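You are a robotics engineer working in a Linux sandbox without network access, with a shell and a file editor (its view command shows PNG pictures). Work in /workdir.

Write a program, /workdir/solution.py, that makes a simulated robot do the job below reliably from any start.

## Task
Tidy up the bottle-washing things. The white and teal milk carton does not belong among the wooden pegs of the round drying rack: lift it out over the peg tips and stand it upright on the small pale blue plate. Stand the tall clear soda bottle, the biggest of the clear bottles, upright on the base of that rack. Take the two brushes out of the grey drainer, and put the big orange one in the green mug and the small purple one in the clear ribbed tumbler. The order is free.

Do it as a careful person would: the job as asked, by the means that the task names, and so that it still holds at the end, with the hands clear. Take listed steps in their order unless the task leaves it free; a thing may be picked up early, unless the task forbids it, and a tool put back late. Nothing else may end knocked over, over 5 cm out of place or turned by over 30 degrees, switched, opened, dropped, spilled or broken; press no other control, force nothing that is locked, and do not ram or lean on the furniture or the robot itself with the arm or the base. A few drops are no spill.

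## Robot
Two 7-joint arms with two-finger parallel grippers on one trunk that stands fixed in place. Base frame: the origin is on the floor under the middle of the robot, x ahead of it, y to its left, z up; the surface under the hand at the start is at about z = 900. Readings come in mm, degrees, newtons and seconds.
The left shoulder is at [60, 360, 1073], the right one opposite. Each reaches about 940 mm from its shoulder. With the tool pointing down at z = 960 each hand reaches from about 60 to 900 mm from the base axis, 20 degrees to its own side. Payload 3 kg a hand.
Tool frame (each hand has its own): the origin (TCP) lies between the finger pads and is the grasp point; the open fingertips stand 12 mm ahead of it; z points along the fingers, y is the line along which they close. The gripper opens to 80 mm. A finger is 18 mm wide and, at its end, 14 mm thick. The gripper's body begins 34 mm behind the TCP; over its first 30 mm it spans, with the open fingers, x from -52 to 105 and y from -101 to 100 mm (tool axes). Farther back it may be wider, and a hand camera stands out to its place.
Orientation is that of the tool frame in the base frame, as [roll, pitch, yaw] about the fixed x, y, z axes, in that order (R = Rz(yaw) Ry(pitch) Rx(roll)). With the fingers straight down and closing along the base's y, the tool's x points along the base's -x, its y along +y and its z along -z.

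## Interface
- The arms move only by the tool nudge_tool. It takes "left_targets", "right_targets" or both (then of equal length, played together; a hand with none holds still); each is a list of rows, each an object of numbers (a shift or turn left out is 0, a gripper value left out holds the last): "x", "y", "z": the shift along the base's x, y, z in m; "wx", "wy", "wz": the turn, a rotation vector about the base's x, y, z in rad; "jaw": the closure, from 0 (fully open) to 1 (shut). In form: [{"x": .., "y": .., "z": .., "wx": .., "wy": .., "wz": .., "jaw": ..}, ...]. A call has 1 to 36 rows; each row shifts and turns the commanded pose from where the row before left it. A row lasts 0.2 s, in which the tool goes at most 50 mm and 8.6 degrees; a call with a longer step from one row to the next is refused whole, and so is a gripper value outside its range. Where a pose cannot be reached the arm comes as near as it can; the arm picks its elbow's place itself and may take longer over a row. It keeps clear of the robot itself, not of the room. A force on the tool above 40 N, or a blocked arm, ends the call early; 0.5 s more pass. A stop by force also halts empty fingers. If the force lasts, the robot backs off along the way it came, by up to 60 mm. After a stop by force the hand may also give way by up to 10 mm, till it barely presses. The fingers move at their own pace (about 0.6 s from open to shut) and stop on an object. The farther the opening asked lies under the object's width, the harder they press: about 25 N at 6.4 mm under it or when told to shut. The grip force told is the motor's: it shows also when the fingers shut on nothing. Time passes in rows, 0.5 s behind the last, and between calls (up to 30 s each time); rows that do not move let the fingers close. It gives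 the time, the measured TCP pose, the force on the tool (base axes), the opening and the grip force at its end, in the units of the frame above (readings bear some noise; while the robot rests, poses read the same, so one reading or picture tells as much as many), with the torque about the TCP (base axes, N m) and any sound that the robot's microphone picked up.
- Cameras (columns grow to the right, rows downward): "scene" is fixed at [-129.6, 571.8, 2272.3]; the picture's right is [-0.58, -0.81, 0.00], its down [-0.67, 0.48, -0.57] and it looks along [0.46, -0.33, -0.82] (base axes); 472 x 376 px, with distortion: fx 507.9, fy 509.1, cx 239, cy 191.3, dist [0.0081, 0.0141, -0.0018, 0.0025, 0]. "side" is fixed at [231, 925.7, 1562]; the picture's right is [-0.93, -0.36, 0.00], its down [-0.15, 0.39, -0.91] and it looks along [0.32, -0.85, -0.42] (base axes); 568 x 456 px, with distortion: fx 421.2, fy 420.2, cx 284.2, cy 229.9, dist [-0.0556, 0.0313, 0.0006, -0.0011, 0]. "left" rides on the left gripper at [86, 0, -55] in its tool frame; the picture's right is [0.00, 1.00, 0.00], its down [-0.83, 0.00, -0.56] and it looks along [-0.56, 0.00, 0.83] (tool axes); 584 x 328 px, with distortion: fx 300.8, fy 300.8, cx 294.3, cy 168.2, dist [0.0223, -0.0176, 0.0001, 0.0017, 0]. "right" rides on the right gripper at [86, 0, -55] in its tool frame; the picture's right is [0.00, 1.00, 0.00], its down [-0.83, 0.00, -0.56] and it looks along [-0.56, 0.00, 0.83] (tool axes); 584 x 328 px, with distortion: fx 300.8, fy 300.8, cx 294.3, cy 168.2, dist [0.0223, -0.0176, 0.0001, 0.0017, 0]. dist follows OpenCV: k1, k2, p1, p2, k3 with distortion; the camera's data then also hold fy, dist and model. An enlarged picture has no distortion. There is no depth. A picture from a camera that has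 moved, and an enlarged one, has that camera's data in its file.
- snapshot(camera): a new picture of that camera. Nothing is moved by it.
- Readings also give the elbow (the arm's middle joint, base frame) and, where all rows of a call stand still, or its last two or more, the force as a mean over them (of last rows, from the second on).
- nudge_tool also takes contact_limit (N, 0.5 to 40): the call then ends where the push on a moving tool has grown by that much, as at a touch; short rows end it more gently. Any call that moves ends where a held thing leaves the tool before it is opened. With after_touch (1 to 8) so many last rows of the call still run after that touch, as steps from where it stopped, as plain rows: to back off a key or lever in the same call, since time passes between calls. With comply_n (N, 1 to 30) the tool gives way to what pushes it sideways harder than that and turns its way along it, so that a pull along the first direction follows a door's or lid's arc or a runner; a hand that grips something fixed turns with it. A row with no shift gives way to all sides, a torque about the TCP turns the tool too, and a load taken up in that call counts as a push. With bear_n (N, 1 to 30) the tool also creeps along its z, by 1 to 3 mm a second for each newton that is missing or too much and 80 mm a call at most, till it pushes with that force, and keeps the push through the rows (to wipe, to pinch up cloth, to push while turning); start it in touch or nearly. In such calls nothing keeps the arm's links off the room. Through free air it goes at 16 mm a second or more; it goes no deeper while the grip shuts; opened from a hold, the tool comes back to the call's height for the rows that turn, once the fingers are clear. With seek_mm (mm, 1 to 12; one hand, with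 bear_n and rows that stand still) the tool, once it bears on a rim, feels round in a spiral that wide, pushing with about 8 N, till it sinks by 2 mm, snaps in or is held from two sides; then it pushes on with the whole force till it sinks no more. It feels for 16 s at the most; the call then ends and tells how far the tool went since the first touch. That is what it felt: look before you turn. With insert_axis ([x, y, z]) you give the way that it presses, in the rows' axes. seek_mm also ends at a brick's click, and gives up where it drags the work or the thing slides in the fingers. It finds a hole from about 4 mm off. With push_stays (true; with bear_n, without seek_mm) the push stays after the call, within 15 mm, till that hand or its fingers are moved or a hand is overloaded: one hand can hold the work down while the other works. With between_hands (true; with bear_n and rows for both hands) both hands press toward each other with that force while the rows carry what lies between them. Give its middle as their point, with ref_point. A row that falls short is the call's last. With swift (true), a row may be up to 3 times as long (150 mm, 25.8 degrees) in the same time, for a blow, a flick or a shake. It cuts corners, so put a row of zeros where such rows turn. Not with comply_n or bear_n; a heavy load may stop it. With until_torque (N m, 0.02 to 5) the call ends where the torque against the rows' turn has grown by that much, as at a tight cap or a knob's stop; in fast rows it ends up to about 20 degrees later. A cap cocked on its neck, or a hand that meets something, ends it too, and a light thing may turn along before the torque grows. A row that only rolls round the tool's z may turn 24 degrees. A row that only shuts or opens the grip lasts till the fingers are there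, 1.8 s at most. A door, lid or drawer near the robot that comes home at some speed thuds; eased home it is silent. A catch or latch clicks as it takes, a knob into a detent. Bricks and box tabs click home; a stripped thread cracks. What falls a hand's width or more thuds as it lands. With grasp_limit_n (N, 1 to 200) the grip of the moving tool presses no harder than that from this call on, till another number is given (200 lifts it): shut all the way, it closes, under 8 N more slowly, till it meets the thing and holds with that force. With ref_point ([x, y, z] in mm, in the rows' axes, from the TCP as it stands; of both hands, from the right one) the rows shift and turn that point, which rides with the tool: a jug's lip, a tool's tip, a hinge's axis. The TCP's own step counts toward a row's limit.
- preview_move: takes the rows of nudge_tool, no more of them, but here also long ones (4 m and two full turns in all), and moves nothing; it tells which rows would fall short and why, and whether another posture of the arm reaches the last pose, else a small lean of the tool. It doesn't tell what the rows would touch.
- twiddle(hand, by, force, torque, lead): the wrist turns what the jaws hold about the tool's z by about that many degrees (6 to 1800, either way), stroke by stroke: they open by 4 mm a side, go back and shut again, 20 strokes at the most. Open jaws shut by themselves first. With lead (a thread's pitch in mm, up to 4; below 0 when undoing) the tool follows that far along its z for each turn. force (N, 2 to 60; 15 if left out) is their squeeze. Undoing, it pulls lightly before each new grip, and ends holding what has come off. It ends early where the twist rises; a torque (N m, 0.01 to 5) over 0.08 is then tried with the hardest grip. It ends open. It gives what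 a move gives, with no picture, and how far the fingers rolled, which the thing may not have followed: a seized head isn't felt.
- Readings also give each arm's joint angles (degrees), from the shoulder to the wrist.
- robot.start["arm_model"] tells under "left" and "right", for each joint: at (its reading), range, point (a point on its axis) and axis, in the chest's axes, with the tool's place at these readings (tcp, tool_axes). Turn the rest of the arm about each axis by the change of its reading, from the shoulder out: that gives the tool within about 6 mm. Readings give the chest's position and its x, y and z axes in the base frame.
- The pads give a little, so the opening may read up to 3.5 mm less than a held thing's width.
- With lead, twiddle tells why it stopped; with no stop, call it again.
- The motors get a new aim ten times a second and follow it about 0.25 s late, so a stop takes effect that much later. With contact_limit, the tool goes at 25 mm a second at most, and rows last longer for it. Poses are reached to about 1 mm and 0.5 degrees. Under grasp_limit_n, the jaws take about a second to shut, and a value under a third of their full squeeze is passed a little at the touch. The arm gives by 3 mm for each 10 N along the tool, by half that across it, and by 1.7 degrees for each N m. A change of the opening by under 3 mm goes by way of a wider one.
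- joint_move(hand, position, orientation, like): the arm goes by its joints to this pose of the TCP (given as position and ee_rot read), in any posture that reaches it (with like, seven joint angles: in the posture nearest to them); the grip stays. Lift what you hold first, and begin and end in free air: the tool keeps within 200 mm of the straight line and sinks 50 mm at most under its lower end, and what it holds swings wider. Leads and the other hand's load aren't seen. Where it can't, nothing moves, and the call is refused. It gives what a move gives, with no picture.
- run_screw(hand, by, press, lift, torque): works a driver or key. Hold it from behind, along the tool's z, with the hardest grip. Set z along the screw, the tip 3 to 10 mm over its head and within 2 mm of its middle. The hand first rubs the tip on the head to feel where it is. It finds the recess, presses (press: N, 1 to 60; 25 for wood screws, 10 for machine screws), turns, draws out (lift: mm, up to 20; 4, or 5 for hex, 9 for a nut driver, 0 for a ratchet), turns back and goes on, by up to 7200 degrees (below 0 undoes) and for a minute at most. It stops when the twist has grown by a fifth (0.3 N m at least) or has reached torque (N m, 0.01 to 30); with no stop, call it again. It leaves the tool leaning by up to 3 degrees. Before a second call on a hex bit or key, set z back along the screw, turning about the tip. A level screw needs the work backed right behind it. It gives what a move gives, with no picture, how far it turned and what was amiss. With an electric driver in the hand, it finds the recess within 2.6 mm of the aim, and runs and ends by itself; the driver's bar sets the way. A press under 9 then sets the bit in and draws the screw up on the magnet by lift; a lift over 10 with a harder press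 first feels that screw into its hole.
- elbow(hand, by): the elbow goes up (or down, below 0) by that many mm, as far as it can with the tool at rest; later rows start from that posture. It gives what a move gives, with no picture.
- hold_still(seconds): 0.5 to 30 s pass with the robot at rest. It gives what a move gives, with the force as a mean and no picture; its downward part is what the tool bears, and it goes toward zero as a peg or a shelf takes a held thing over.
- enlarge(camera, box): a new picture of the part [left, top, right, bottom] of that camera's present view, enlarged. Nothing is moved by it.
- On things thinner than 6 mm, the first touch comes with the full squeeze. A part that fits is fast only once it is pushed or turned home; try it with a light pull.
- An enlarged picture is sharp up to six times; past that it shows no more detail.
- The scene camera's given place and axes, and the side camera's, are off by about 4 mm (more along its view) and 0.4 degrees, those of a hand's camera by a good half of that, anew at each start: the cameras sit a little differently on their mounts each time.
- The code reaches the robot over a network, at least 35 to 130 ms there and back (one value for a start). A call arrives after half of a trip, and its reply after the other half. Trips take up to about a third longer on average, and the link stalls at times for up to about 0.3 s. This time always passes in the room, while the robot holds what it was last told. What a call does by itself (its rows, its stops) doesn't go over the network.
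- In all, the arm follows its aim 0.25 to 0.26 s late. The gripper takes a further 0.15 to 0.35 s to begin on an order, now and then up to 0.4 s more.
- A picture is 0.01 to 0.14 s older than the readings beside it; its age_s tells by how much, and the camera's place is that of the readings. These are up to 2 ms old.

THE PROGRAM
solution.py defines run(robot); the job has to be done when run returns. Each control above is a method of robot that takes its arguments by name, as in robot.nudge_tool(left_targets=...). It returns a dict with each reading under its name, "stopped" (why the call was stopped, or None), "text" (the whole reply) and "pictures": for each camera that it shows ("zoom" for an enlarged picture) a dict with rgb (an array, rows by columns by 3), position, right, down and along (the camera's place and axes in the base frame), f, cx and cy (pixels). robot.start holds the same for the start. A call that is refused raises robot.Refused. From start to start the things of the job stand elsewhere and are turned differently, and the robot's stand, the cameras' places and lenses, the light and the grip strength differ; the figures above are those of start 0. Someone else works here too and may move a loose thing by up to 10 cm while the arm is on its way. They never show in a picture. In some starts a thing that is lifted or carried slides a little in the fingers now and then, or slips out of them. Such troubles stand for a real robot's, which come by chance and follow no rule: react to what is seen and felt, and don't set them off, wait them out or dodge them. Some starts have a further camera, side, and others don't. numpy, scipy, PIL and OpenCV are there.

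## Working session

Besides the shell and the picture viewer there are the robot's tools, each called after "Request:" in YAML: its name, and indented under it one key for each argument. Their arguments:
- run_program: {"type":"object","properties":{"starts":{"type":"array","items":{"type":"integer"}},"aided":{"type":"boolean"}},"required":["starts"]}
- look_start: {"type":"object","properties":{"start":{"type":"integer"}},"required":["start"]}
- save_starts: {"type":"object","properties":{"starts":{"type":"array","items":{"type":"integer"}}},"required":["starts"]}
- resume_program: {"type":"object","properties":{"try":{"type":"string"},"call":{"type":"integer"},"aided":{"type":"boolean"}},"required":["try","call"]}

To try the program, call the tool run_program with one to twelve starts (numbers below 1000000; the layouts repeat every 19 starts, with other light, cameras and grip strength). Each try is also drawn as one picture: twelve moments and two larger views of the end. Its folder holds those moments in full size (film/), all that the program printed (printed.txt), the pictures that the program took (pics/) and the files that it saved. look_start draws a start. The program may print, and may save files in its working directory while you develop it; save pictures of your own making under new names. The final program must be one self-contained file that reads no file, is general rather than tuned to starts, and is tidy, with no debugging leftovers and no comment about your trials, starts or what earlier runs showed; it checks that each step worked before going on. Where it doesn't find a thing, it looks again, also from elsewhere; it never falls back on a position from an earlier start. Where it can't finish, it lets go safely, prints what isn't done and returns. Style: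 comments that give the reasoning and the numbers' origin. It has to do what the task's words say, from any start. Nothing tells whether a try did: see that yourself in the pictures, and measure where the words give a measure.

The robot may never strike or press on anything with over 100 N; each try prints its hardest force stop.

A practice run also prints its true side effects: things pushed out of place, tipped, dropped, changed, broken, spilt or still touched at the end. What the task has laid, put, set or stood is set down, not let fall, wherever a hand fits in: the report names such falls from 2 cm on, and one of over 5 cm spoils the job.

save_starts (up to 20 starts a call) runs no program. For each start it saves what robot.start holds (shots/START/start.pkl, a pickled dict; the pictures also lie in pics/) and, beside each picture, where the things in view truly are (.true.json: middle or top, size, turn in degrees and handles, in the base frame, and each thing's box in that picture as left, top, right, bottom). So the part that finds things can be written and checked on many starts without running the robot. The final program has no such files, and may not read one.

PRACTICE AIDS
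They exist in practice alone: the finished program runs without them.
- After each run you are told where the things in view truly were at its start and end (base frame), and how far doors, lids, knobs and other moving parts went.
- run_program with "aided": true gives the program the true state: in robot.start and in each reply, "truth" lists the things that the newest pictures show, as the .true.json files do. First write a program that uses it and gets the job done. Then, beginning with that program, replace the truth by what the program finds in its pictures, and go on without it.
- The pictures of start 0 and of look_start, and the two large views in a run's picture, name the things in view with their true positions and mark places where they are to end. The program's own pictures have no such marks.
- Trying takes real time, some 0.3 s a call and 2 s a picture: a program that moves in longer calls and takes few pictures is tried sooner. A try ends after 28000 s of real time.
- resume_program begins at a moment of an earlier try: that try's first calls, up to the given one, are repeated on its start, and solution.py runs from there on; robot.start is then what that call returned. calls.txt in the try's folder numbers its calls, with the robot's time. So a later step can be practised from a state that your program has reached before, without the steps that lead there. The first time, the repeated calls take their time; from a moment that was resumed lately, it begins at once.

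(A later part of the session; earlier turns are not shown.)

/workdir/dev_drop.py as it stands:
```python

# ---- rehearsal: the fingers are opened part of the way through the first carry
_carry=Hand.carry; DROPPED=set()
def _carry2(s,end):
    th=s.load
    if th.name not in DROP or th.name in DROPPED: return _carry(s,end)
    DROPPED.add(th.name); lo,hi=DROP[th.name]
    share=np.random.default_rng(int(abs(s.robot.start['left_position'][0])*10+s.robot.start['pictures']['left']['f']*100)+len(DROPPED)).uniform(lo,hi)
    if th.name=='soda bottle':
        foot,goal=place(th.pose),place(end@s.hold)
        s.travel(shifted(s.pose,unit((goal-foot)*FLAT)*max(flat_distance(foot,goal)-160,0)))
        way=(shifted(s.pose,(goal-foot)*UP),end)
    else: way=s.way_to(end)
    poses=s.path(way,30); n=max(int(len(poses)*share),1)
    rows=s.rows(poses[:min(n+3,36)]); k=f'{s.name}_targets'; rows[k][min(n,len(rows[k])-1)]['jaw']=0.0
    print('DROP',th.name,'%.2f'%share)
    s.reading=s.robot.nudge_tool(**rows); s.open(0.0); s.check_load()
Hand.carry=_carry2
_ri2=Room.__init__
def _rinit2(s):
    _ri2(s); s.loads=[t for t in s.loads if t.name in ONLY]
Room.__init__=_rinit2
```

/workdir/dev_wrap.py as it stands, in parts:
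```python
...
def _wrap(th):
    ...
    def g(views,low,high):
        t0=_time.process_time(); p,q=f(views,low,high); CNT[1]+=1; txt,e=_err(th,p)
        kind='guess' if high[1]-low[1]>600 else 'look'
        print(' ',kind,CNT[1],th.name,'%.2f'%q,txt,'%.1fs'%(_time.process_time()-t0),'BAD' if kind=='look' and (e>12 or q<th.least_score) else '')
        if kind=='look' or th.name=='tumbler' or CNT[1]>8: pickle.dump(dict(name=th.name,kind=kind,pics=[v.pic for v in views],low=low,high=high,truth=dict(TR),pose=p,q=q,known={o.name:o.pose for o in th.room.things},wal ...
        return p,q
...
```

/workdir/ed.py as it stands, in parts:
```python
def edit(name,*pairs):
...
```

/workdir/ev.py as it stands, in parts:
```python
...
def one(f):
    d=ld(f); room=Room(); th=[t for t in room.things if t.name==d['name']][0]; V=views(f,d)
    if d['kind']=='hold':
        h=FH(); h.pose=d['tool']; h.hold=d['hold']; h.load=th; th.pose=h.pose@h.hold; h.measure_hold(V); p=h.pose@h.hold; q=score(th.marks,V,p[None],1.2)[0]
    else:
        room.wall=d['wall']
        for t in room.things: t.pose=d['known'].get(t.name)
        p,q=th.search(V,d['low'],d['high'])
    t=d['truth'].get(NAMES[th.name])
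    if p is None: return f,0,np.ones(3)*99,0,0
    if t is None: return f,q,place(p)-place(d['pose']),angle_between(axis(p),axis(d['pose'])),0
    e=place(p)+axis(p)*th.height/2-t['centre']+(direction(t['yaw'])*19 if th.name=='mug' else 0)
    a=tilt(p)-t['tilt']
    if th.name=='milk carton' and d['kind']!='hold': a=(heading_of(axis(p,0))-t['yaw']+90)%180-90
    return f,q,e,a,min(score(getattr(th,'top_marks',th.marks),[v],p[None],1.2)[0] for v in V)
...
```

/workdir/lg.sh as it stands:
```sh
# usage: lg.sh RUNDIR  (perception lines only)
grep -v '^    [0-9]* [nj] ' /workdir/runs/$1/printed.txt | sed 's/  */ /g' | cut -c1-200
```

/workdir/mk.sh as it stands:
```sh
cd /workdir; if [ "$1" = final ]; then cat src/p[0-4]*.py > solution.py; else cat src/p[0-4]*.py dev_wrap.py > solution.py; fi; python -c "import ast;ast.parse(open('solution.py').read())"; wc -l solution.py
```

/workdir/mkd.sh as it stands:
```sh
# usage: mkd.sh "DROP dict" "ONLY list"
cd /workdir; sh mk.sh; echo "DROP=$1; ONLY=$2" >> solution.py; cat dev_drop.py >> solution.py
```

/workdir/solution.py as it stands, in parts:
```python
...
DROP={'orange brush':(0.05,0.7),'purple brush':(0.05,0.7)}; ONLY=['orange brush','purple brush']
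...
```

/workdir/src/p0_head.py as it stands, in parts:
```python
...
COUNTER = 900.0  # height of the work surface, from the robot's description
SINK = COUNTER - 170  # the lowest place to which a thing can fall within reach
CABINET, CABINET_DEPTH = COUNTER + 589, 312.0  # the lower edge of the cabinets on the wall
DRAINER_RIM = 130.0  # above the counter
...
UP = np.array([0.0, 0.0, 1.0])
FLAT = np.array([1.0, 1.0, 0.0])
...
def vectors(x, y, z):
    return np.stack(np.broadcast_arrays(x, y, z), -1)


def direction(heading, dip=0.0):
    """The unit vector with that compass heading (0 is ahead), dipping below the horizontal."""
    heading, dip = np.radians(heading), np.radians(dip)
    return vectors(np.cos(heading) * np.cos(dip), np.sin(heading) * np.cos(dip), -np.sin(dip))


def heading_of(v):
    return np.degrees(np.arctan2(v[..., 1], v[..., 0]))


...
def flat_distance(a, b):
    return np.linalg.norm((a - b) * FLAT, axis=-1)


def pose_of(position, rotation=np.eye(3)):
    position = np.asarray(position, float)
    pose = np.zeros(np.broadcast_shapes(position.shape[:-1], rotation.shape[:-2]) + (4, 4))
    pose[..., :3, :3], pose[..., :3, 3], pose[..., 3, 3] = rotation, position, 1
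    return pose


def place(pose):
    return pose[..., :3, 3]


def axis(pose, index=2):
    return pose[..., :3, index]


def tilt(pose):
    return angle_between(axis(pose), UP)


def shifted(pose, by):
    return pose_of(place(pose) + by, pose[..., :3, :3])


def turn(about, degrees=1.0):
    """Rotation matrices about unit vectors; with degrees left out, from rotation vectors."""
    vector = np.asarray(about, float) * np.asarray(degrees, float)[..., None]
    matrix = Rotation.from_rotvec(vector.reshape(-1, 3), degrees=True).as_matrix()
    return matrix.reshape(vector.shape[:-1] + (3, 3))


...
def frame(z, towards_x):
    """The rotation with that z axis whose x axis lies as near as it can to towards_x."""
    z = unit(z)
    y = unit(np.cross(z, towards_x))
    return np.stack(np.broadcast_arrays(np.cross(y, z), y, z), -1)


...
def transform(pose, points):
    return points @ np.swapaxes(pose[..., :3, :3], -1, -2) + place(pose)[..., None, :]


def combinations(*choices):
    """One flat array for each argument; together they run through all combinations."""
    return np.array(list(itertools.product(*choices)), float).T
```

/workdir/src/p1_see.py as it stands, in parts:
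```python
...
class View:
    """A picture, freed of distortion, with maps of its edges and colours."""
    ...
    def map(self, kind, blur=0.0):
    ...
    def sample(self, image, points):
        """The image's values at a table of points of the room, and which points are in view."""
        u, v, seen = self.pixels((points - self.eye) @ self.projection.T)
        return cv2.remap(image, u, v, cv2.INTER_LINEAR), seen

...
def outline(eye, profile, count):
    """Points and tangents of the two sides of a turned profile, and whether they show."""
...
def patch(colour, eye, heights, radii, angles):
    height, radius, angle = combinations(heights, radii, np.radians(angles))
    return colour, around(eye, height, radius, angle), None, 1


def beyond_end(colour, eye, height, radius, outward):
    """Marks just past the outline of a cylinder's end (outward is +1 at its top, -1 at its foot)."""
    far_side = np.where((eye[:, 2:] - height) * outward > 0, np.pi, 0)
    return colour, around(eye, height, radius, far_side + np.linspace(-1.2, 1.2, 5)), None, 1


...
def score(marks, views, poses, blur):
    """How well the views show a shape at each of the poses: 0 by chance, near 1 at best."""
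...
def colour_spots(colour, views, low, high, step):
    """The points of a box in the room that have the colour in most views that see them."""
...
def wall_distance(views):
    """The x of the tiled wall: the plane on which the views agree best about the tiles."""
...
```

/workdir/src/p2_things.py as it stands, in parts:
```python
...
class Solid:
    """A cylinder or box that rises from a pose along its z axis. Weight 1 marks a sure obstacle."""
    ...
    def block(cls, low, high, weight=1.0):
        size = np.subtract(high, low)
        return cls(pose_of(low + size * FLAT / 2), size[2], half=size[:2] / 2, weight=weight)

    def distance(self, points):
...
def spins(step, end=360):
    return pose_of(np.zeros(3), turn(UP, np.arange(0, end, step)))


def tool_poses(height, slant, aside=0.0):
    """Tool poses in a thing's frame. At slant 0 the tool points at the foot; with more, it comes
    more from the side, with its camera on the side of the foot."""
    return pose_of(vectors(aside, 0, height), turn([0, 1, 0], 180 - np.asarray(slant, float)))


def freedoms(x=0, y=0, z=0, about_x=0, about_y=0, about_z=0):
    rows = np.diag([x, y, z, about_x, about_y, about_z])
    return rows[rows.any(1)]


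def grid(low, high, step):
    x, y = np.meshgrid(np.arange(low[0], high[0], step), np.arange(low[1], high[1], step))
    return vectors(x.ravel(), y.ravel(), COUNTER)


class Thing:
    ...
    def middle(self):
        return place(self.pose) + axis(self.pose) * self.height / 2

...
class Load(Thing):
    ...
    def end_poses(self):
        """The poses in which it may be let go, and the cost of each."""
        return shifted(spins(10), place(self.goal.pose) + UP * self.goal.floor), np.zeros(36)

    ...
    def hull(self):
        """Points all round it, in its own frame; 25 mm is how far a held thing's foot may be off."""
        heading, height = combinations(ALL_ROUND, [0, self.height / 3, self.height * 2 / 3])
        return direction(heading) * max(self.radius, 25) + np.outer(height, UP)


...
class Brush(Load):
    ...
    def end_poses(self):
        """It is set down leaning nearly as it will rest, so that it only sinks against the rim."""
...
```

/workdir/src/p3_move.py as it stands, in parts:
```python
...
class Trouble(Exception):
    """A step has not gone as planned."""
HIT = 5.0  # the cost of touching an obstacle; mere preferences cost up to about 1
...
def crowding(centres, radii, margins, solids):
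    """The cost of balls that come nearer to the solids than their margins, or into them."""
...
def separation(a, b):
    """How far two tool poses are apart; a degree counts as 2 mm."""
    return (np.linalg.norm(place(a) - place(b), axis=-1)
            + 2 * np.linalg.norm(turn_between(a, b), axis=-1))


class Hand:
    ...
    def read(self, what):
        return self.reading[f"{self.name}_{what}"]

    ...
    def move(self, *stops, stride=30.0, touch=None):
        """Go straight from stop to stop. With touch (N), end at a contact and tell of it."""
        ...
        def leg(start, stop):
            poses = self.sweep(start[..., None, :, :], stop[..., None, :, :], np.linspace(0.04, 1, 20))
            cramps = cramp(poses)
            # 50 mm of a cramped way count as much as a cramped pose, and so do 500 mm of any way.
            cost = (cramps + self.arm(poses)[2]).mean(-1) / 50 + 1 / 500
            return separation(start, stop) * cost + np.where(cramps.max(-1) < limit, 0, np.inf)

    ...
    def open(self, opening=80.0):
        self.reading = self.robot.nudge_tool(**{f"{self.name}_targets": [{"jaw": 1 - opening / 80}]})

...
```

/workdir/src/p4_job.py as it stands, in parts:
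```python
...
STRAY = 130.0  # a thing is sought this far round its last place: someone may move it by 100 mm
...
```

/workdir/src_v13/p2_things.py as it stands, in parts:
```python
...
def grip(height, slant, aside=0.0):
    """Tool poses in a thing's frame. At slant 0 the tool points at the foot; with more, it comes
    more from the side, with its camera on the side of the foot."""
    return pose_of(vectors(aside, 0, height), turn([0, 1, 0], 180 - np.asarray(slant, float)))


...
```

View /workdir/v/m.png

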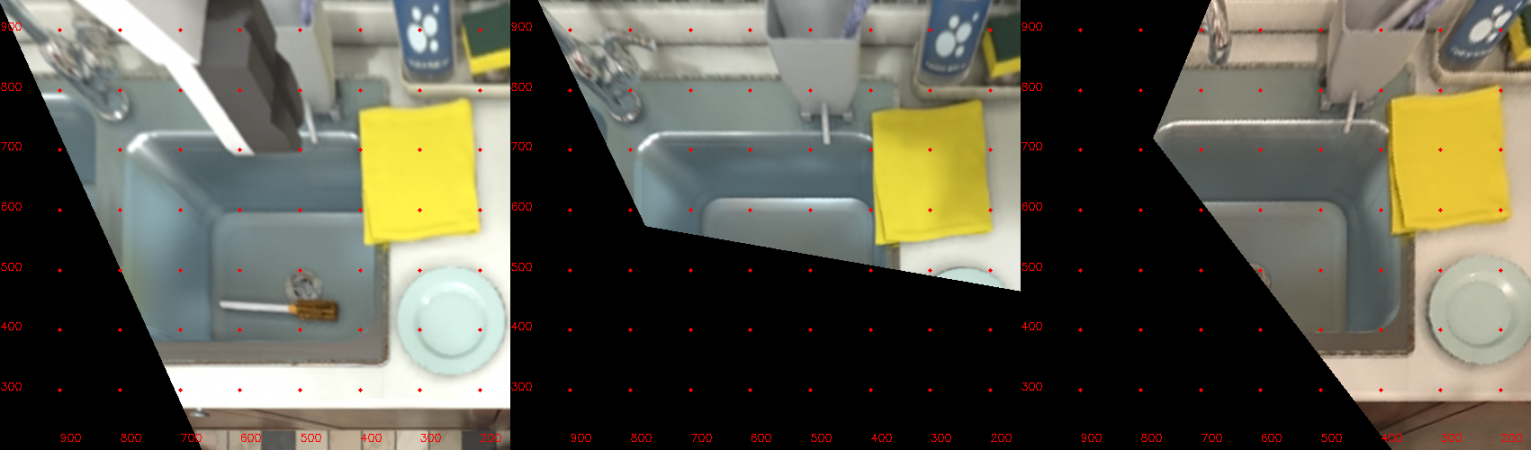

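```bash
cd /workdir && cp -r src src_v16 && cat > e5.py <<'E'
from ed import edit
edit('p0','SINK = COUNTER - 170  # the lowest place to which a thing can fall within reach','SINK = COUNTER - 163  # the floor of the basin')
edit('p1',
'''            (-0.4, ("purple", *outline(eye, profile + [0, 2], 28)))]''',
'''            (-0.4, ("purple", *outline(eye, profile + [0, 2], 28))),
            (0.15, patch("purple", eye, [1.5, 4, 166, 168.5], [2], [0, 180])),
            (-0.1, beyond_end("purple", eye, -2.5, 4.3, -1)),
            (-0.1, beyond_end("purple", eye, 172.5, 6.5, 1))]''',
'''    return [(0.5, ("purple", *outline(eye, profile - [0, 1.7], 28))),
            (0.5, ("edge"''','''    return [(0.4, ("purple", *outline(eye, profile - [0, 1.7], 28))),
            (0.45, ("edge"''',
'def refine(marks, views, pose, freedom, pivot=0.0, blurs=(2.5,) * 5 + (1.2,) * 4):','def refine(merit, pose, freedom, pivot):',
'for blur in blurs:','for blur in (2.5,) * 5 + (1.2,) * 4:',
'''        scores = score(marks, views, poses, blur)
        best''','''        scores = merit(poses, blur)
        best''',
('def best_match(','''        same_turn ='''),
'''def best_match(marks, views, poses, freedom, pivot=0.0, peaks=6, doubt=None):
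    """Score many poses, refine the best few that are distinct, and give the winner.

    Doubt, if given, tells for each pose how much of its score to take off as it is unlikely.
    """
    def merit(tried, blur):
        return score(marks, views, tried, blur) - (doubt(tried) if doubt else 0)

    scores = merit(poses, 2.5)
    results = []
    for _ in range(peaks):
        pose = poses[scores.argmax()]
        results.append(refine(merit, pose, freedom, pivot))
''',
'"""The points of a box in the room that have the colour in most views that see them."""',
'"""The points of a box in the room that have the colour in two views or more, and for each\n    the share of the views that see it in which it does."""',
'''    return points[(votes >= min(2, len(views))) & (votes >= 0.6 * voters)]
''','''    return points[votes >= 2], votes[votes >= 2] / voters[votes >= 2]
''',
'''    return best[1]''','''    return best[1]


def sink_edge(views, wall):
    """The y at which the light counter gives way to the dark steel of the sink."""
    x, y = wall - np.arange(380.0, 540, 8), np.arange(-200.0, 900, 4)
    step, falls = np.repeat([1, -1], [20, 50]) / np.repeat([20, 50], [20, 50]), 0
    for view in views:
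        light, seen = view.sample(view.log[..., 1], vectors(x, y[:, None], COUNTER))
        in_view = np.correlate(seen.all(1), np.ones(len(step))) == len(step)
        falls = np.maximum(falls, np.correlate(np.percentile(light, 75, axis=1), step) * in_view)
    return y[falls.argmax() + 20]''')
edit('p2',
'''    def search(self, views, low, high):
        """The best match to the views within a box of the room: its pose and score."""
''','''    def not_tried(self, spots):
        for spot in self.not_at:
            spots = spots[flat_distance(spots, spot) > 50]
        return spots

    def search(self, views, low, high):
        """The best match to the views within a box of the room: its pose and score."""
''',
'''        for spot in thing.not_at:
            spots = spots[flat_distance(spots, spot) > 50]
        return spots
''','''        return thing.not_tried(spots)
''',
'''    def in_rack(self):''','''    def lies(self):
        return tilt(self.pose) > 55

    def grips(self):
        """The tool poses, in its own frame, in which it may be held, and the cost of each."""
        raise NotImplementedError

    def in_rack(self):''',
'return 15.0 if tilt(self.pose) < 20 else 60.0','return 60.0 if self.lies() else 15.0',
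('''    # The carton weighs 1 kg''','''    def refuge(self):
        """It fits'''),
'''
    def grips(self):
        """It weighs 1 kg and swings in a grip that is off its middle. The more the hand slants,
        the higher and the nearer to the edge it must grip for its palm to clear the top."""
        height, slant, aside, cost = np.array([
            (164, 0, 0, 0), (164, 0, -7, 0.15), (164, 0, 7, 0.15), (172, 15, 0, 0.4), (172, -15, 0, 0.4),
            (170, 15, -7, 0.5), (170, -15, 7, 0.5), (176, 30, -10, 1), (176, -30, 10, 1)]).T
        return tool_poses(height, slant, aside), cost

''',
'''        teal = colour_spots("teal", views, [*low[:2], COUNTER], [*high[:2], COUNTER + 220], 12)
''','''        teal, share = colour_spots("teal", views, [*low[:2], COUNTER], [*high[:2], COUNTER + 220], 12)
''','KDTree(teal * FLAT)','KDTree(teal[share >= 0.6] * FLAT)',
('''    # Standing in the rack, only''','''    def solids(self):
        return [Solid(self.pose, 180'''),
'''
    def grips(self):
        """In the rack, only the neck (from 203 mm up) stands above the pegs."""
        slants = np.arange(-90, 61, 15)  # beyond 60, the camera would meet the bottle
        return tool_poses(211, slants), (slants / 60) ** 2

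''',
('''class Brush(Load):''','''    def end_poses(self):
        """It is set down leaning'''),
'''class Brush(Load):
    """It stands head up, with its handle down in the drainer, so it is taken by the head."""

    @property
    def opening(self):
        """Where it has fallen, there may be little room beside it."""
        return self.width + (26 if self.lies() else 45)

    def landmarks(self):
        lowest = self.height / 2 if self.lies() else self.head - 20
        return transform(self.pose, np.outer([lowest, self.head, self.height], UP))

    def solids(self):
        head = shifted(self.pose, axis(self.pose) * self.height * 2 / 3)
        return [Solid(self.pose, self.height, 5), Solid(head, self.height / 3, self.radius)]

    def grips(self):
        """One that lies may also be taken farther down, where its head is hemmed in."""
        heights = self.grip_heights if self.lies() else self.grip_heights[:1]
        height, slant, sign = combinations(heights, range(self.least_slant, 90, 15), [1, -1])
        return tool_poses(height, slant * sign), (heights[0] - height) / 100

    def search(self, views, low, high):
        spots, share = colour_spots(self.colour, views, [*low[:2], SINK], [*high[:2], COUNTER + 260], 7)
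        order = np.argsort(np.random.default_rng(0).uniform(0, 0.4, len(share)) - share)
        spots = self.not_tried(spots[order])[:200]
        matches = [(None, 0.0)]
        for marks, rises, doubt in ((self.top_marks, [45, 55, 65, 80], self.doubt_standing),
                                    (self.marks, [0, 20], self.doubt_lying)):
            ways = frame(direction(*combinations(np.arange(0, 360, 10), -np.array(rises))), UP)
            poses = pose_of(spots[:, None] - ways[..., 2] * self.head, ways).reshape(-1, 4, 4)
            poses = poses[doubt(poses) < 0.25]
            if len(poses):
                matches.append(best_match(marks, views, poses, freedoms(5, 5, 5, 6, 6, 6), self.head,
                                          doubt=doubt))
        return max(matches, key=lambda match: match[1])

    def doubt_standing(self, poses):
        """The floors of the drainer and the cups are 5 to 25 mm above the counter."""
        off_floor = np.abs(place(poses)[:, 2] - COUNTER - 15) - 10
        return np.maximum(off_floor, 0) / 100 + np.maximum(tilt(poses) - 50, 0) / 30

    def doubt_lying(self, poses):
        """No end can be under the ground, and mostly both are on it or on a cloth."""
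        ends = transform(poses, np.outer([0, self.height], UP))
        above = ends[..., 2] - self.room.ground_level(ends) - self.width / 2
        return (np.maximum(-above, 0) / 60 + np.clip(above - 10, 0, 30) / 400).sum(1)

    def refuge(self):
        """One that lies is laid where it has most room, across the counter, for a better grip."""
        if not self.lies():
            return super().refuge()
        wall, sink = self.room.wall, self.room.sink
        spots = grid([wall - 500, sink - 600], [wall - 220, sink - 40], 20) + UP * self.width / 2
        poses = pose_of(spots, frame(direction(-90), UP))
        solids = self.room.solids(without=[self])
        room = np.min([solid.distance(place(poses) + axis(poses) * along + UP * up) + spare
                       for along, up, spare in ((0, 0, 70), (self.head / 2, 0, 70), (self.head, 0, 60),
                                                (self.head, 50, 0))
                       for solid in solids], 0)
        swivel = turn(UP, -90 - heading_of(axis(self.pose)))
        return pose_of(spots[room.argmax()], frame(direction(-90), swivel @ axis(self.pose, 0))), 60.0

''',
'''        if tilt(self.pose) > 55:
            return False
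''','''        if self.lies():
            return False
''',
('''    # With less slant, the end''','''

class SmallBrush'''),
'''    grip_heights = 202, 152, 90, 30
    least_slant = 55  # with less, the end of the head would meet the palm
''',
'    width, opening = 8.0, 50.0\n','    width = 8.0\n',
('''    grips, grip_costs = tool_poses(157''','''

class Room'''),'''    grip_heights, least_slant = (157, 143, 80, 25), 25
''',
'''        self.wall = None
''','''        self.wall, self.sink = None, None  # the x of the one, and the y where the other begins
''',
('''    def solids(self, without=()):''',None),
'''    def basin(self):
        """The corners of the sink's basin, as measured from the wall and the sink's edge."""
        return np.array([self.wall - 510, self.sink + 35]), np.array([self.wall - 185, self.sink + 420])

    def ground_level(self, points):
        low, high = self.basin()
        return np.where(((points[..., :2] > low) & (points[..., :2] < high)).all(-1), SINK, COUNTER)

    def ground(self):
        if self.wall is None:
            return [Solid.block([-FAR, -FAR, 0], [FAR, FAR, COUNTER])]
        (front, right), (back, left) = self.basin()
        return [Solid.block([-FAR, -FAR, 0], [FAR, FAR, SINK]),
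                Solid.block([-FAR, -FAR, 0], [FAR, right, COUNTER]),
                Solid.block([-FAR, left, 0], [FAR, FAR, COUNTER]),
                Solid.block([-FAR, right, 0], [front, left, COUNTER]),
                Solid.block([back, right, 0], [FAR, left, COUNTER])]

    def fixtures(self):
        wall = self.wall
        if wall is None:
            return []
        # The cabinets get 15 mm more, for the error in the wall's distance. Along the wall stand
        # other things: low ones like the drainer, tall ones like the soap, and at the far end of
        # the basin the tap.
        solids = [Solid.block([wall, -FAR, 0], [FAR, FAR, FAR]),
                  Solid.block([wall - CABINET_DEPTH - 15, -FAR, CABINET - 15], [FAR, FAR, FAR]),
                  Solid.block([wall - 170, -FAR, 0], [FAR, FAR, COUNTER + DRAINER_RIM], 0.05),
                  Solid.block([wall - 110, -FAR, 0], [FAR, FAR, COUNTER + 280], 0.03),
                  Solid.block([wall - 330, self.sink + 400, 0], [FAR, FAR, COUNTER + 280])]
        if self.rack.pose is not None:
            # Right of the rack, the baby bottles and the steriliser reach farther out.
            solids.append(Solid.block([wall - 355, -FAR, 0],
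                                      [FAR, place(self.rack.pose)[1] - 210, COUNTER + 270], 0.1))
        return solids

    def solids(self, without=()):
        """All that is known to stand on the ground or above it."""
        known = [thing for thing in self.things if thing.pose is not None and thing not in without]
        return self.fixtures() + [solid for thing in known for solid in thing.solids()]
''')
edit('p0','UP = np','FAR = 2000.0\nUP = np')
edit('p3',
'''        return (crowding(centres, radii, margins, solids)
''','''        return (crowding(centres, radii, margins, solids + self.room.ground())
''',
('''        back, up = combinations([0, 60''','''        def leg('''),
'''        back, up, share = combinations([0, 60, 130, 220], [0, 50, 120, 220], [0, 0.25][:1 + bool(self.load)])
        ahead = np.outer(share, (place(end) - place(self.pose)) * FLAT)
        outs = shifted(self.pose, vectors(-back, 0, up) + ahead)
        ins = shifted(end, vectors(-back, 0, up)[share == 0])

        def cramp(poses):
            cost = self.cramp(poses, solids)
            if self.load:
                # A load is better not carried over the basin, from where it is hard to get back.
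                low, high = self.room.basin()
                pit = Solid.block([*low, 0], [*high, FAR], 0.04)
                cost += crowding(transform(poses @ self.hold, self.load.hull()), 5, 25.0, solids + [pit])
            return cost

''',
'''        on_ground = isinstance(thing, Brush) and place(grasp)[2] < COUNTER + 30
        if self.move(shifted(grasp, -10 * UP * on_ground), touch=2 if on_ground else 4):
            if separation(self.pose, grasp) > (18 if on_ground else 9):
''','''        on_ground = isinstance(thing, Brush) and thing.lies()
        if self.move(shifted(grasp, -10 * UP * on_ground), touch=2 if on_ground else 4):
            if separation(self.pose, grasp) > (14 if on_ground else 9):
''',
'''            lost, self.load, self.hold = self.load, None, np.eye(4)
            lost.pose = shifted(lost.pose, UP * (COUNTER - place(lost.pose)[2]))
''','''            foot = (place(self.load.pose) + place(self.pose @ self.hold)) / 2
            lost, self.load, self.hold = self.load, None, np.eye(4)
            lost.pose = pose_of(foot * FLAT + COUNTER * UP, lost.pose[:3, :3])
''',
'''and tilt(self.load.pose) < 20:''','''and not self.load.lies():''',
'''        for solid in self.room.solids(without=things) + self.other.solids():
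            if solid.weight == 1 and solid.radius + solid.half[0] > 10:
                hidden |= (solid.distance(lines) < 8).any(1)
''','''        for solid in self.room.solids(without=things) + self.room.ground() + self.other.solids():
            if solid.weight == 1 and solid.radius + solid.half[0] > 10:
                hidden |= (solid.distance(lines) < 8).any(1)
''')
edit('p4',
('SURVEY = [','STRAY ='),
'''SURVEY = [("left", (190, 200, 1440), 0, 62), ("right", (190, -260, 1440), -5, 62),
          ("right", (190, -460, 1440), 5, 62), ("left", (370, 170, 1340), 0, 40),
          ("left", (350, 400, 1370), -10, 42), ("right", (350, -180, 1380), 15, 42),
          ("left", (290, 460, 1440), 0, 66)]
''',
'''        self.room.wall = wall_distance(self.overview)
''','''        wall = wall_distance(self.overview)
        self.room.wall, self.room.sink = wall, sink_edge(self.overview, wall)
''',
'[self.room.wall - 25, 720]','[self.room.wall - 25, 800]',
'def look(self, thing, busy=None):','def look(self, thing, busy, stray):',
'/ 2 + STRAY','/ 2 + stray','centre - STRAY, centre + STRAY','centre - stray, centre + stray',
'self.look(thing, busy):','self.look(thing, busy, STRAY * (2 if attempt == 1 else 1)):',
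('''        grasps = thing.pose @ spins''','''                     + hand.cost(grasps, solids'''),
'''        grips, grip_costs = thing.grips()
        grasps = thing.pose @ spins(thing.symmetry)[:, None] @ grips
        # The fingertips stand 12 mm ahead of the TCP, their corners 15.
        too_low = self.room.ground_level(place(grasps)) + 15 - place(grasps)[..., 2]
        grasps = shifted(grasps, np.maximum(too_low, 0)[..., None] * UP)
        solids = self.room.solids(without=[thing])
        options = []
        for hand in self.hands:
            end_costs = self.end_costs(hand, thing, grips)[2].min(0)
            if isinstance(thing, Brush) and thing.lies():
                end_costs = np.minimum(end_costs, HIT)  # it can be laid elsewhere and taken anew
            costs = (grip_costs + end_costs
''',
'''            looked = end is not None
''','''            if costs.min() > 3 * HIT:
                raise Trouble(f"there is no room to set the {thing.name} down as it is held")
            looked = end is not None
''')
E
python e5.py && sed -i "s/wall=th.room.wall)/wall=th.room.wall,sink=th.room.sink)/" dev_wrap.py && python - <<'E'
s=open('/workdir/ev.py').read().replace("room.wall=d['wall']\n","room.wall=d['wall']; room.sink=d.get('sink') or d['known']['drying rack'][1,3]+455\n")
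open('/workdir/ev.py','w').write(s)
E
sh mk.sh; python - <<'E'
import glob
from lib_dev import *
exec(open('src/p0_head.py').read()); exec(open('src/p1_see.py').read())
print([int(sink_edge([View(p) for p in d['pics']],d['wall'])-round(d['known']['drying rack'][1,3]/50)*50) for d in map(ld,sorted(glob.glob('runs/01[345]_*/s06.pkl')))])
E
T=12 python ev.py '01[456]_*' look:purple look:orange | sed 's/[^ ]* q0.00[^;]*;//g' | cut -c1-700
```

```text
1471 solution.py
[444, 452, 446, 446, 446, 464, 448, 450, 446, 446, 448, 444, 450, 448, 448, 448, 454, 446, 450, 446, 446, 446, 446, 450, 442, 450, 448, 448, 450, 444, 450, 446, 460, 444]
look:purple 154 q min/med 0.35 0.73 worst view 0.02 bias [ 0.9 -0.2  1.1] err med/90/max [ 4.7  9.6 12.3] ang 0.2 9.9
           
look:orange 152 q min/med 0.53 0.62 worst view 0.43 bias [ 3.1 -0.7  0.2] err med/90/max [ 5.8 13.7 18.4] ang -0.1 4.6
    014_start19:10 q0.59/0.57 [12 -4 -4]; 014_start2:11 q0.63/0.56 [13 -3 -2]; 014_start20:10 q0.60/0.58 [13  0 -4]; 014_start23:10 q0.59/0.57 [12  0 -1]; 014_start24:10 q0.57/0.51 [14  0 -1]; 014_start24:11 q0.62/0.53 [10 -5 -3]; 014_start25:10 q0.58/0.57 [17  4  0]; 014_start31:10 q0.60/0.58 [17  0  0];
```

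```bash
cd /workdir && sed -i 's/self.sink + 35\]/self.sink + 42]/; s/self.sink + 420\]/self.sink + 430]/' src/p2_things.py && sh mkd.sh "{'orange brush':(0.05,0.7),'purple brush':(0.05,0.7)}" "['orange brush','purple brush']"; cat > dl.sh <<'E'
# compact log after the first drop: dl.sh 'GLOB' NLINES
for d in /workdir/runs/$1; do echo "== $(basename $d)"; sh /workdir/lg.sh $(basename $d) | sed -n '/DROP/,$p' | grep -v '^ *true\|look.* mug\|look.* tumbler\|look.* rack\|look.* plate\|^ *$' | sed 's/Trouble with the [a-z]* [a-z]*/T/; s/ brush//g; s/ [0-9.]*s *\(BAD\)*$//; s/SHORT.*(row [0-9]*://; s/before.*after//; s/ err//; s/ tilt//; s/ ->.*//; s/foot shift.*//' | cut -c1-60 | head -${2:-30} | tr '\n' '|'; echo; done
E
```

```text
1471 solution.py
```

Request:
run_program:
  starts: [0,1,2,4,7,10]
  aided: true

```text
start 0: the program ran to its end; ended at 435 s after 288 calls; force stops 0; side effects: none; picture: runs/017_start0/film.png
truly, at the start (base frame, mm): milk carton middle [500.0, -100.0, 1017.0], turned -37.0 degrees; dessert plate middle [361.0, 142.0, 909.0], turned 83.0 degrees; soda bottle middle [404.0, -438.0, 1012.0], turned 84.0 degrees; bottle drying rack middle [500.0, -100.0, 1000.0], turned -90.0 degrees; bottle brush middle [784.0, 425.0, 1020.0], turned -90.0 degrees; green plastic mug middle [792.0, 12.0, 959.0], turned 90.0 degrees; teat brush middle [764.0, 440.0, 990.0], turned -90.0 degrees; ribbed tumbler middle [840.0, 77.0, 968.0], turned -90.0 degrees; blue baby bottle teat middle [580.0, -345.0, 1061.0], turned -90.0 degrees; pink baby bottle teat middle [575.0, -435.0, 1061.0], turned -90.0 degrees
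truly, at the end (base frame, mm): milk carton middle [500.0, -100.0, 1017.0], turned -37.0 degrees; dessert plate middle [361.0, 142.0, 909.0], turned 83.0 degrees; soda bottle middle [404.0, -438.0, 1012.0], turned 84.0 degrees; bottle drying rack middle [500.0, -100.0, 1000.0], turned -90.0 degrees; bottle brush middle [778.0, -35.0, 1014.0], turned -106.0 degrees; green plastic mug middle [792.0, 13.0, 959.0], turned 90.0 degrees; teat brush middle [853.0, 76.0, 987.0], turned -150.0 degrees; ribbed tumbler middle [840.0, 77.0, 968.0], turned -90.0 degrees; pink baby bottle teat middle [575.0, -435.0, 1061.0], turned -90.0 degrees; blue baby bottle teat middle [580.0, -345.0, 1061.0], turned -90.0 degrees; steam steriliser lid middle [684.0, -620.0, 1152.0], turned to -0.0 degrees (shut 0.0, open 88.0)
truly, parts that move: steam steriliser lid turns from 0 (shut) to 88 (open) degrees: -0 at the start, -0 to -0 on the way, -0 at the end; dish soap bottle pump slides from 0 (shut) to 14 (open) mm: -0 at the start, -0 to -0 on the way, -0 at the end; kitchen tap spout turns from 0 (shut) to 75 (open) degrees: 0 at the start, 0 to 0 on the way, 0 at the end; kitchen tap lever turns from 0 (shut) to 28 (open) degrees: -0 at the start, -0 to -0 on the way, -0 at the end; bottle warmer dial turns from 0 (shut) to 110 (open) degrees: 0 at the start, 0 to 0 on the way, 0 at the end

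start 1: the program ran to its end; ended at 784 s after 529 calls; force stops 0; side effects: none; picture: runs/017_start1/film.png
truly, at the start (base frame, mm): milk carton middle [500.0, -100.0, 1017.0], turned -37.0 degrees; dessert plate middle [414.0, 244.0, 909.0], turned -63.0 degrees; soda bottle middle [279.0, -314.0, 1012.0], turned 171.0 degrees; bottle drying rack middle [500.0, -100.0, 1000.0], turned -90.0 degrees; bottle brush middle [784.0, 425.0, 1020.0], turned -90.0 degrees; green plastic mug middle [792.0, 13.0, 959.0], turned 90.0 degrees; teat brush middle [764.0, 440.0, 990.0], turned -90.0 degrees; ribbed tumbler middle [683.0, 21.0, 968.0], turned 143.0 degrees
truly, at the end (base frame, mm): milk carton middle [500.0, -100.0, 1017.0], turned -37.0 degrees; dessert plate middle [414.0, 244.0, 909.0], turned -63.0 degrees; soda bottle middle [279.0, -314.0, 1012.0], turned 171.0 degrees; bottle drying rack middle [500.0, -100.0, 1000.0], turned -90.0 degrees; bottle brush middle [794.0, 258.0, 956.0], turned -132.0 degrees; green plastic mug middle [792.0, 13.0, 959.0], turned 90.0 degrees; teat brush middle [684.0, 10.0, 986.0], turned -25.0 degrees; ribbed tumbler middle [683.0, 21.0, 968.0], turned 143.0 degrees; pink baby bottle teat middle [575.0, -435.0, 1061.0], turned -90.0 degrees; blue baby bottle teat middle [580.0, -345.0, 1061.0], turned -90.0 degrees; steam steriliser lid middle [684.0, -620.0, 1152.0], turned to -0.0 degrees (shut 0.0, open 88.0)
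truly, parts that move: steam steriliser lid turns from 0 (shut) to 88 (open) degrees: -0 at the start, -0 to -0 on the way, -0 at the end; dish soap bottle pump slides from 0 (shut) to 14 (open) mm: -0 at the start, -0 to -0 on the way, -0 at the end; bottle warmer dial turns from 0 (shut) to 110 (open) degrees: 0 at the start, 0 to 0 on the way, 0 at the end; kitchen tap spout turns from 0 (shut) to 75 (open) degrees: 0 at the start, 0 to 0 on the way, 0 at the end; kitchen tap lever turns from 0 (shut) to 28 (open) degrees: -0 at the start, -0 to -0 on the way, -0 at the end

start 2: the program ran to its end; ended at 752 s after 493 calls; force stops 0; side effects: bottle brush was dropped, not set down; picture: runs/017_start2/film.png
truly, at the start (base frame, mm): milk carton middle [600.0, -150.0, 1017.0], turned -37.0 degrees; dessert plate middle [463.0, 118.0, 909.0], turned -157.0 degrees; soda bottle middle [501.0, -377.0, 1012.0], turned -73.0 degrees; bottle drying rack middle [600.0, -150.0, 1000.0], turned -90.0 degrees; bottle brush middle [884.0, 375.0, 1020.0], turned -90.0 degrees; green plastic mug middle [892.0, -38.0, 959.0], turned 90.0 degrees; teat brush middle [864.0, 390.0, 990.0], turned -90.0 degrees; ribbed tumbler middle [758.0, -82.0, 968.0], turned 77.0 degrees; dish soap bottle pump middle [917.0, 228.0, 1164.0], slid to -0.0 (shut 0.0, open 14.0)
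truly, at the end (base frame, mm): milk carton middle [600.0, -150.0, 1017.0], turned -37.0 degrees; dessert plate middle [463.0, 118.0, 909.0], turned -157.0 degrees; soda bottle middle [501.0, -377.0, 1012.0], turned -73.0 degrees; bottle drying rack middle [600.0, -150.0, 1000.0], turned -90.0 degrees; bottle brush middle [826.0, 6.0, 909.0], turned -174.0 degrees; green plastic mug middle [892.0, -38.0, 959.0], turned 90.0 degrees; teat brush middle [678.0, 130.0, 911.0], turned 174.0 degrees; ribbed tumbler middle [758.0, -82.0, 968.0], turned 77.0 degrees
truly, parts that move: dish soap bottle pump slides from 0 (shut) to 14 (open) mm: -0 at the start, -0 to -0 on the way, -0 at the end; bottle warmer dial turns from 0 (shut) to 110 (open) degrees: 0 at the start, 0 to 0 on the way, 0 at the end; kitchen tap spout turns from 0 (shut) to 75 (open) degrees: 0 at the start, 0 to 0 on the way, 0 at the end; kitchen tap lever turns from 0 (shut) to 28 (open) degrees: -0 at the start, -0 to -0 on the way, -0 at the end; steam steriliser lid turns from 0 (shut) to 88 (open) degrees: -0 at the start, -0 to -0 on the way, -0 at the end

start 4: the program ran to its end; ended at 600 s after 412 calls; force stops 2, the hardest at 40 N; side effects: none; picture: runs/017_start4/film.png
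truly, at the start (base frame, mm): milk carton middle [500.0, -200.0, 1017.0], turned -37.0 degrees; dessert plate middle [414.0, 80.0, 909.0], turned 28.0 degrees; soda bottle middle [301.0, -349.0, 1012.0], turned -98.0 degrees; bottle drying rack middle [500.0, -200.0, 1000.0], turned -90.0 degrees; bottle brush middle [784.0, 325.0, 1020.0], turned -90.0 degrees; green plastic mug middle [792.0, -87.0, 959.0], turned 90.0 degrees; teat brush middle [764.0, 340.0, 990.0], turned -90.0 degrees; ribbed tumbler middle [608.0, -20.0, 968.0], turned 152.0 degrees; blue baby bottle teat middle [580.0, -445.0, 1061.0], turned -90.0 degrees; dish soap bottle pump middle [817.0, 178.0, 1164.0], slid to -0.0 (shut 0.0, open 14.0)
truly, at the end (base frame, mm): milk carton middle [500.0, -200.0, 1017.0], turned -37.0 degrees; dessert plate middle [414.0, 80.0, 909.0], turned 28.0 degrees; soda bottle middle [301.0, -349.0, 1012.0], turned -98.0 degrees; bottle drying rack middle [500.0, -200.0, 1000.0], turned -90.0 degrees; bottle brush middle [704.0, 256.0, 920.0], turned -167.0 degrees; green plastic mug middle [792.0, -87.0, 959.0], turned 90.0 degrees; teat brush middle [618.0, -28.0, 986.0], turned 86.0 degrees; ribbed tumbler middle [608.0, -20.0, 968.0], turned 151.0 degrees; blue baby bottle teat middle [580.0, -445.0, 1061.0], turned -90.0 degrees; pink baby bottle teat middle [575.0, -535.0, 1061.0], turned -90.0 degrees
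truly, parts that move: dish soap bottle pump slides from 0 (shut) to 14 (open) mm: -0 at the start, -0 to -0 on the way, -0 at the end; bottle warmer dial turns from 0 (shut) to 110 (open) degrees: 0 at the start, 0 to 0 on the way, 0 at the end; kitchen tap spout turns from 0 (shut) to 75 (open) degrees: 0 at the start, 0 to 0 on the way, 0 at the end; kitchen tap lever turns from 0 (shut) to 28 (open) degrees: -0 at the start, -0 to -0 on the way, -0 at the end

start 7: the program ran to its end; ended at 642 s after 434 calls; force stops 1, the hardest at 40 N; side effects: bottle brush was dropped, not set down; picture: runs/017_start7/film.png
truly, at the start (base frame, mm): milk carton middle [550.0, -150.0, 1017.0], turned -37.0 degrees; dessert plate middle [479.0, 140.0, 909.0], turned -98.0 degrees; soda bottle middle [341.0, -397.0, 1012.0], turned 21.0 degrees; bottle drying rack middle [550.0, -150.0, 1000.0], turned -90.0 degrees; bottle brush middle [834.0, 375.0, 1020.0], turned -90.0 degrees; green plastic mug middle [842.0, -38.0, 959.0], turned 90.0 degrees; teat brush middle [814.0, 390.0, 990.0], turned -90.0 degrees; ribbed tumbler middle [890.0, 27.0, 968.0], turned -90.0 degrees; blue baby bottle teat middle [630.0, -395.0, 1061.0], turned -90.0 degrees; pink baby bottle teat middle [625.0, -485.0, 1061.0], turned -90.0 degrees
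truly, at the end (base frame, mm): milk carton middle [553.0, -154.0, 1017.0], turned -35.0 degrees; dessert plate middle [479.0, 140.0, 909.0], turned -98.0 degrees; soda bottle middle [341.0, -397.0, 1012.0], turned 21.0 degrees; bottle drying rack middle [552.0, -154.0, 1000.0], turned -88.0 degrees; bottle brush middle [752.0, 32.0, 909.0], turned -170.0 degrees; green plastic mug middle [842.0, -38.0, 959.0], turned 90.0 degrees; teat brush middle [899.0, 20.0, 986.0], turned -93.0 degrees; ribbed tumbler middle [890.0, 27.0, 968.0], turned -90.0 degrees; pink baby bottle teat middle [625.0, -485.0, 1061.0], turned -90.0 degrees; blue baby bottle teat middle [630.0, -395.0, 1061.0], turned -90.0 degrees
truly, parts that move: dish soap bottle pump slides from 0 (shut) to 14 (open) mm: -0 at the start, -0 to -0 on the way, -0 at the end; bottle warmer dial turns from 0 (shut) to 110 (open) degrees: 0 at the start, 0 to 0 on the way, 0 at the end; kitchen tap spout turns from 0 (shut) to 75 (open) degrees: 0 at the start, 0 to 0 on the way, 0 at the end; kitchen tap lever turns from 0 (shut) to 28 (open) degrees: -0 at the start, -0 to -0 on the way, -0 at the end; steam steriliser lid turns from 0 (shut) to 88 (open) degrees: -0 at the start, -0 to -0 on the way, -0 at the end; steam steriliser start button slides from 0 (shut) to 3 (open) mm: -0 at the start, -0 to -0 on the way, -0 at the end

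start 10: the program ran to its end; ended at 763 s after 510 calls; force stops 1, the hardest at 40 N; side effects: none; picture: runs/017_start10/film.png
truly, at the start (base frame, mm): milk carton middle [600.0, -100.0, 1017.0], turned -37.0 degrees; dessert plate middle [530.0, 123.0, 909.0], turned -161.0 degrees; soda bottle middle [330.0, -441.0, 1012.0], turned 31.0 degrees; bottle drying rack middle [600.0, -100.0, 1000.0], turned -90.0 degrees; bottle brush middle [884.0, 425.0, 1020.0], turned -90.0 degrees; green plastic mug middle [892.0, 13.0, 959.0], turned 90.0 degrees; teat brush middle [864.0, 440.0, 990.0], turned -90.0 degrees; ribbed tumbler middle [751.0, 26.0, 968.0], turned -164.0 degrees; blue baby bottle teat middle [680.0, -345.0, 1061.0], turned -90.0 degrees; dish soap bottle pump middle [917.0, 278.0, 1164.0], slid to -0.0 (shut 0.0, open 14.0); pink baby bottle teat middle [675.0, -435.0, 1061.0], turned -90.0 degrees
truly, at the end (base frame, mm): milk carton middle [587.0, -85.0, 1017.0], turned -32.0 degrees; dessert plate middle [530.0, 123.0, 909.0], turned -161.0 degrees; soda bottle middle [330.0, -441.0, 1012.0], turned 31.0 degrees; bottle drying rack middle [589.0, -88.0, 1000.0], turned -88.0 degrees; bottle brush middle [921.0, -23.0, 1014.0], turned -128.0 degrees; green plastic mug middle [894.0, 12.0, 959.0], turned 90.0 degrees; teat brush middle [805.0, 80.0, 905.0], turned 64.0 degrees; ribbed tumbler middle [751.0, 24.0, 968.0], turned -158.0 degrees
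truly, parts that move: dish soap bottle pump slides from 0 (shut) to 14 (open) mm: -0 at the start, -0 to -0 on the way, -0 at the end; kitchen tap spout turns from 0 (shut) to 75 (open) degrees: 0 at the start, 0 to 0 on the way, 0 at the end; kitchen tap lever turns from 0 (shut) to 28 (open) degrees: -0 at the start, -0 to -0 on the way, -0 at the end; bottle warmer dial turns from 0 (shut) to 110 (open) degrees: 0 at the start, 0 to 0 on the way, 0 at the end; steam steriliser lid turns from 0 (shut) to 88 (open) degrees: -0 at the start, -0 to -0 on the way, -0 at the end; steam steriliser start button slides from 0 (shut) to 3 (open) mm: -0 at the start, -0 to -0 on the way, -0 at the end
```

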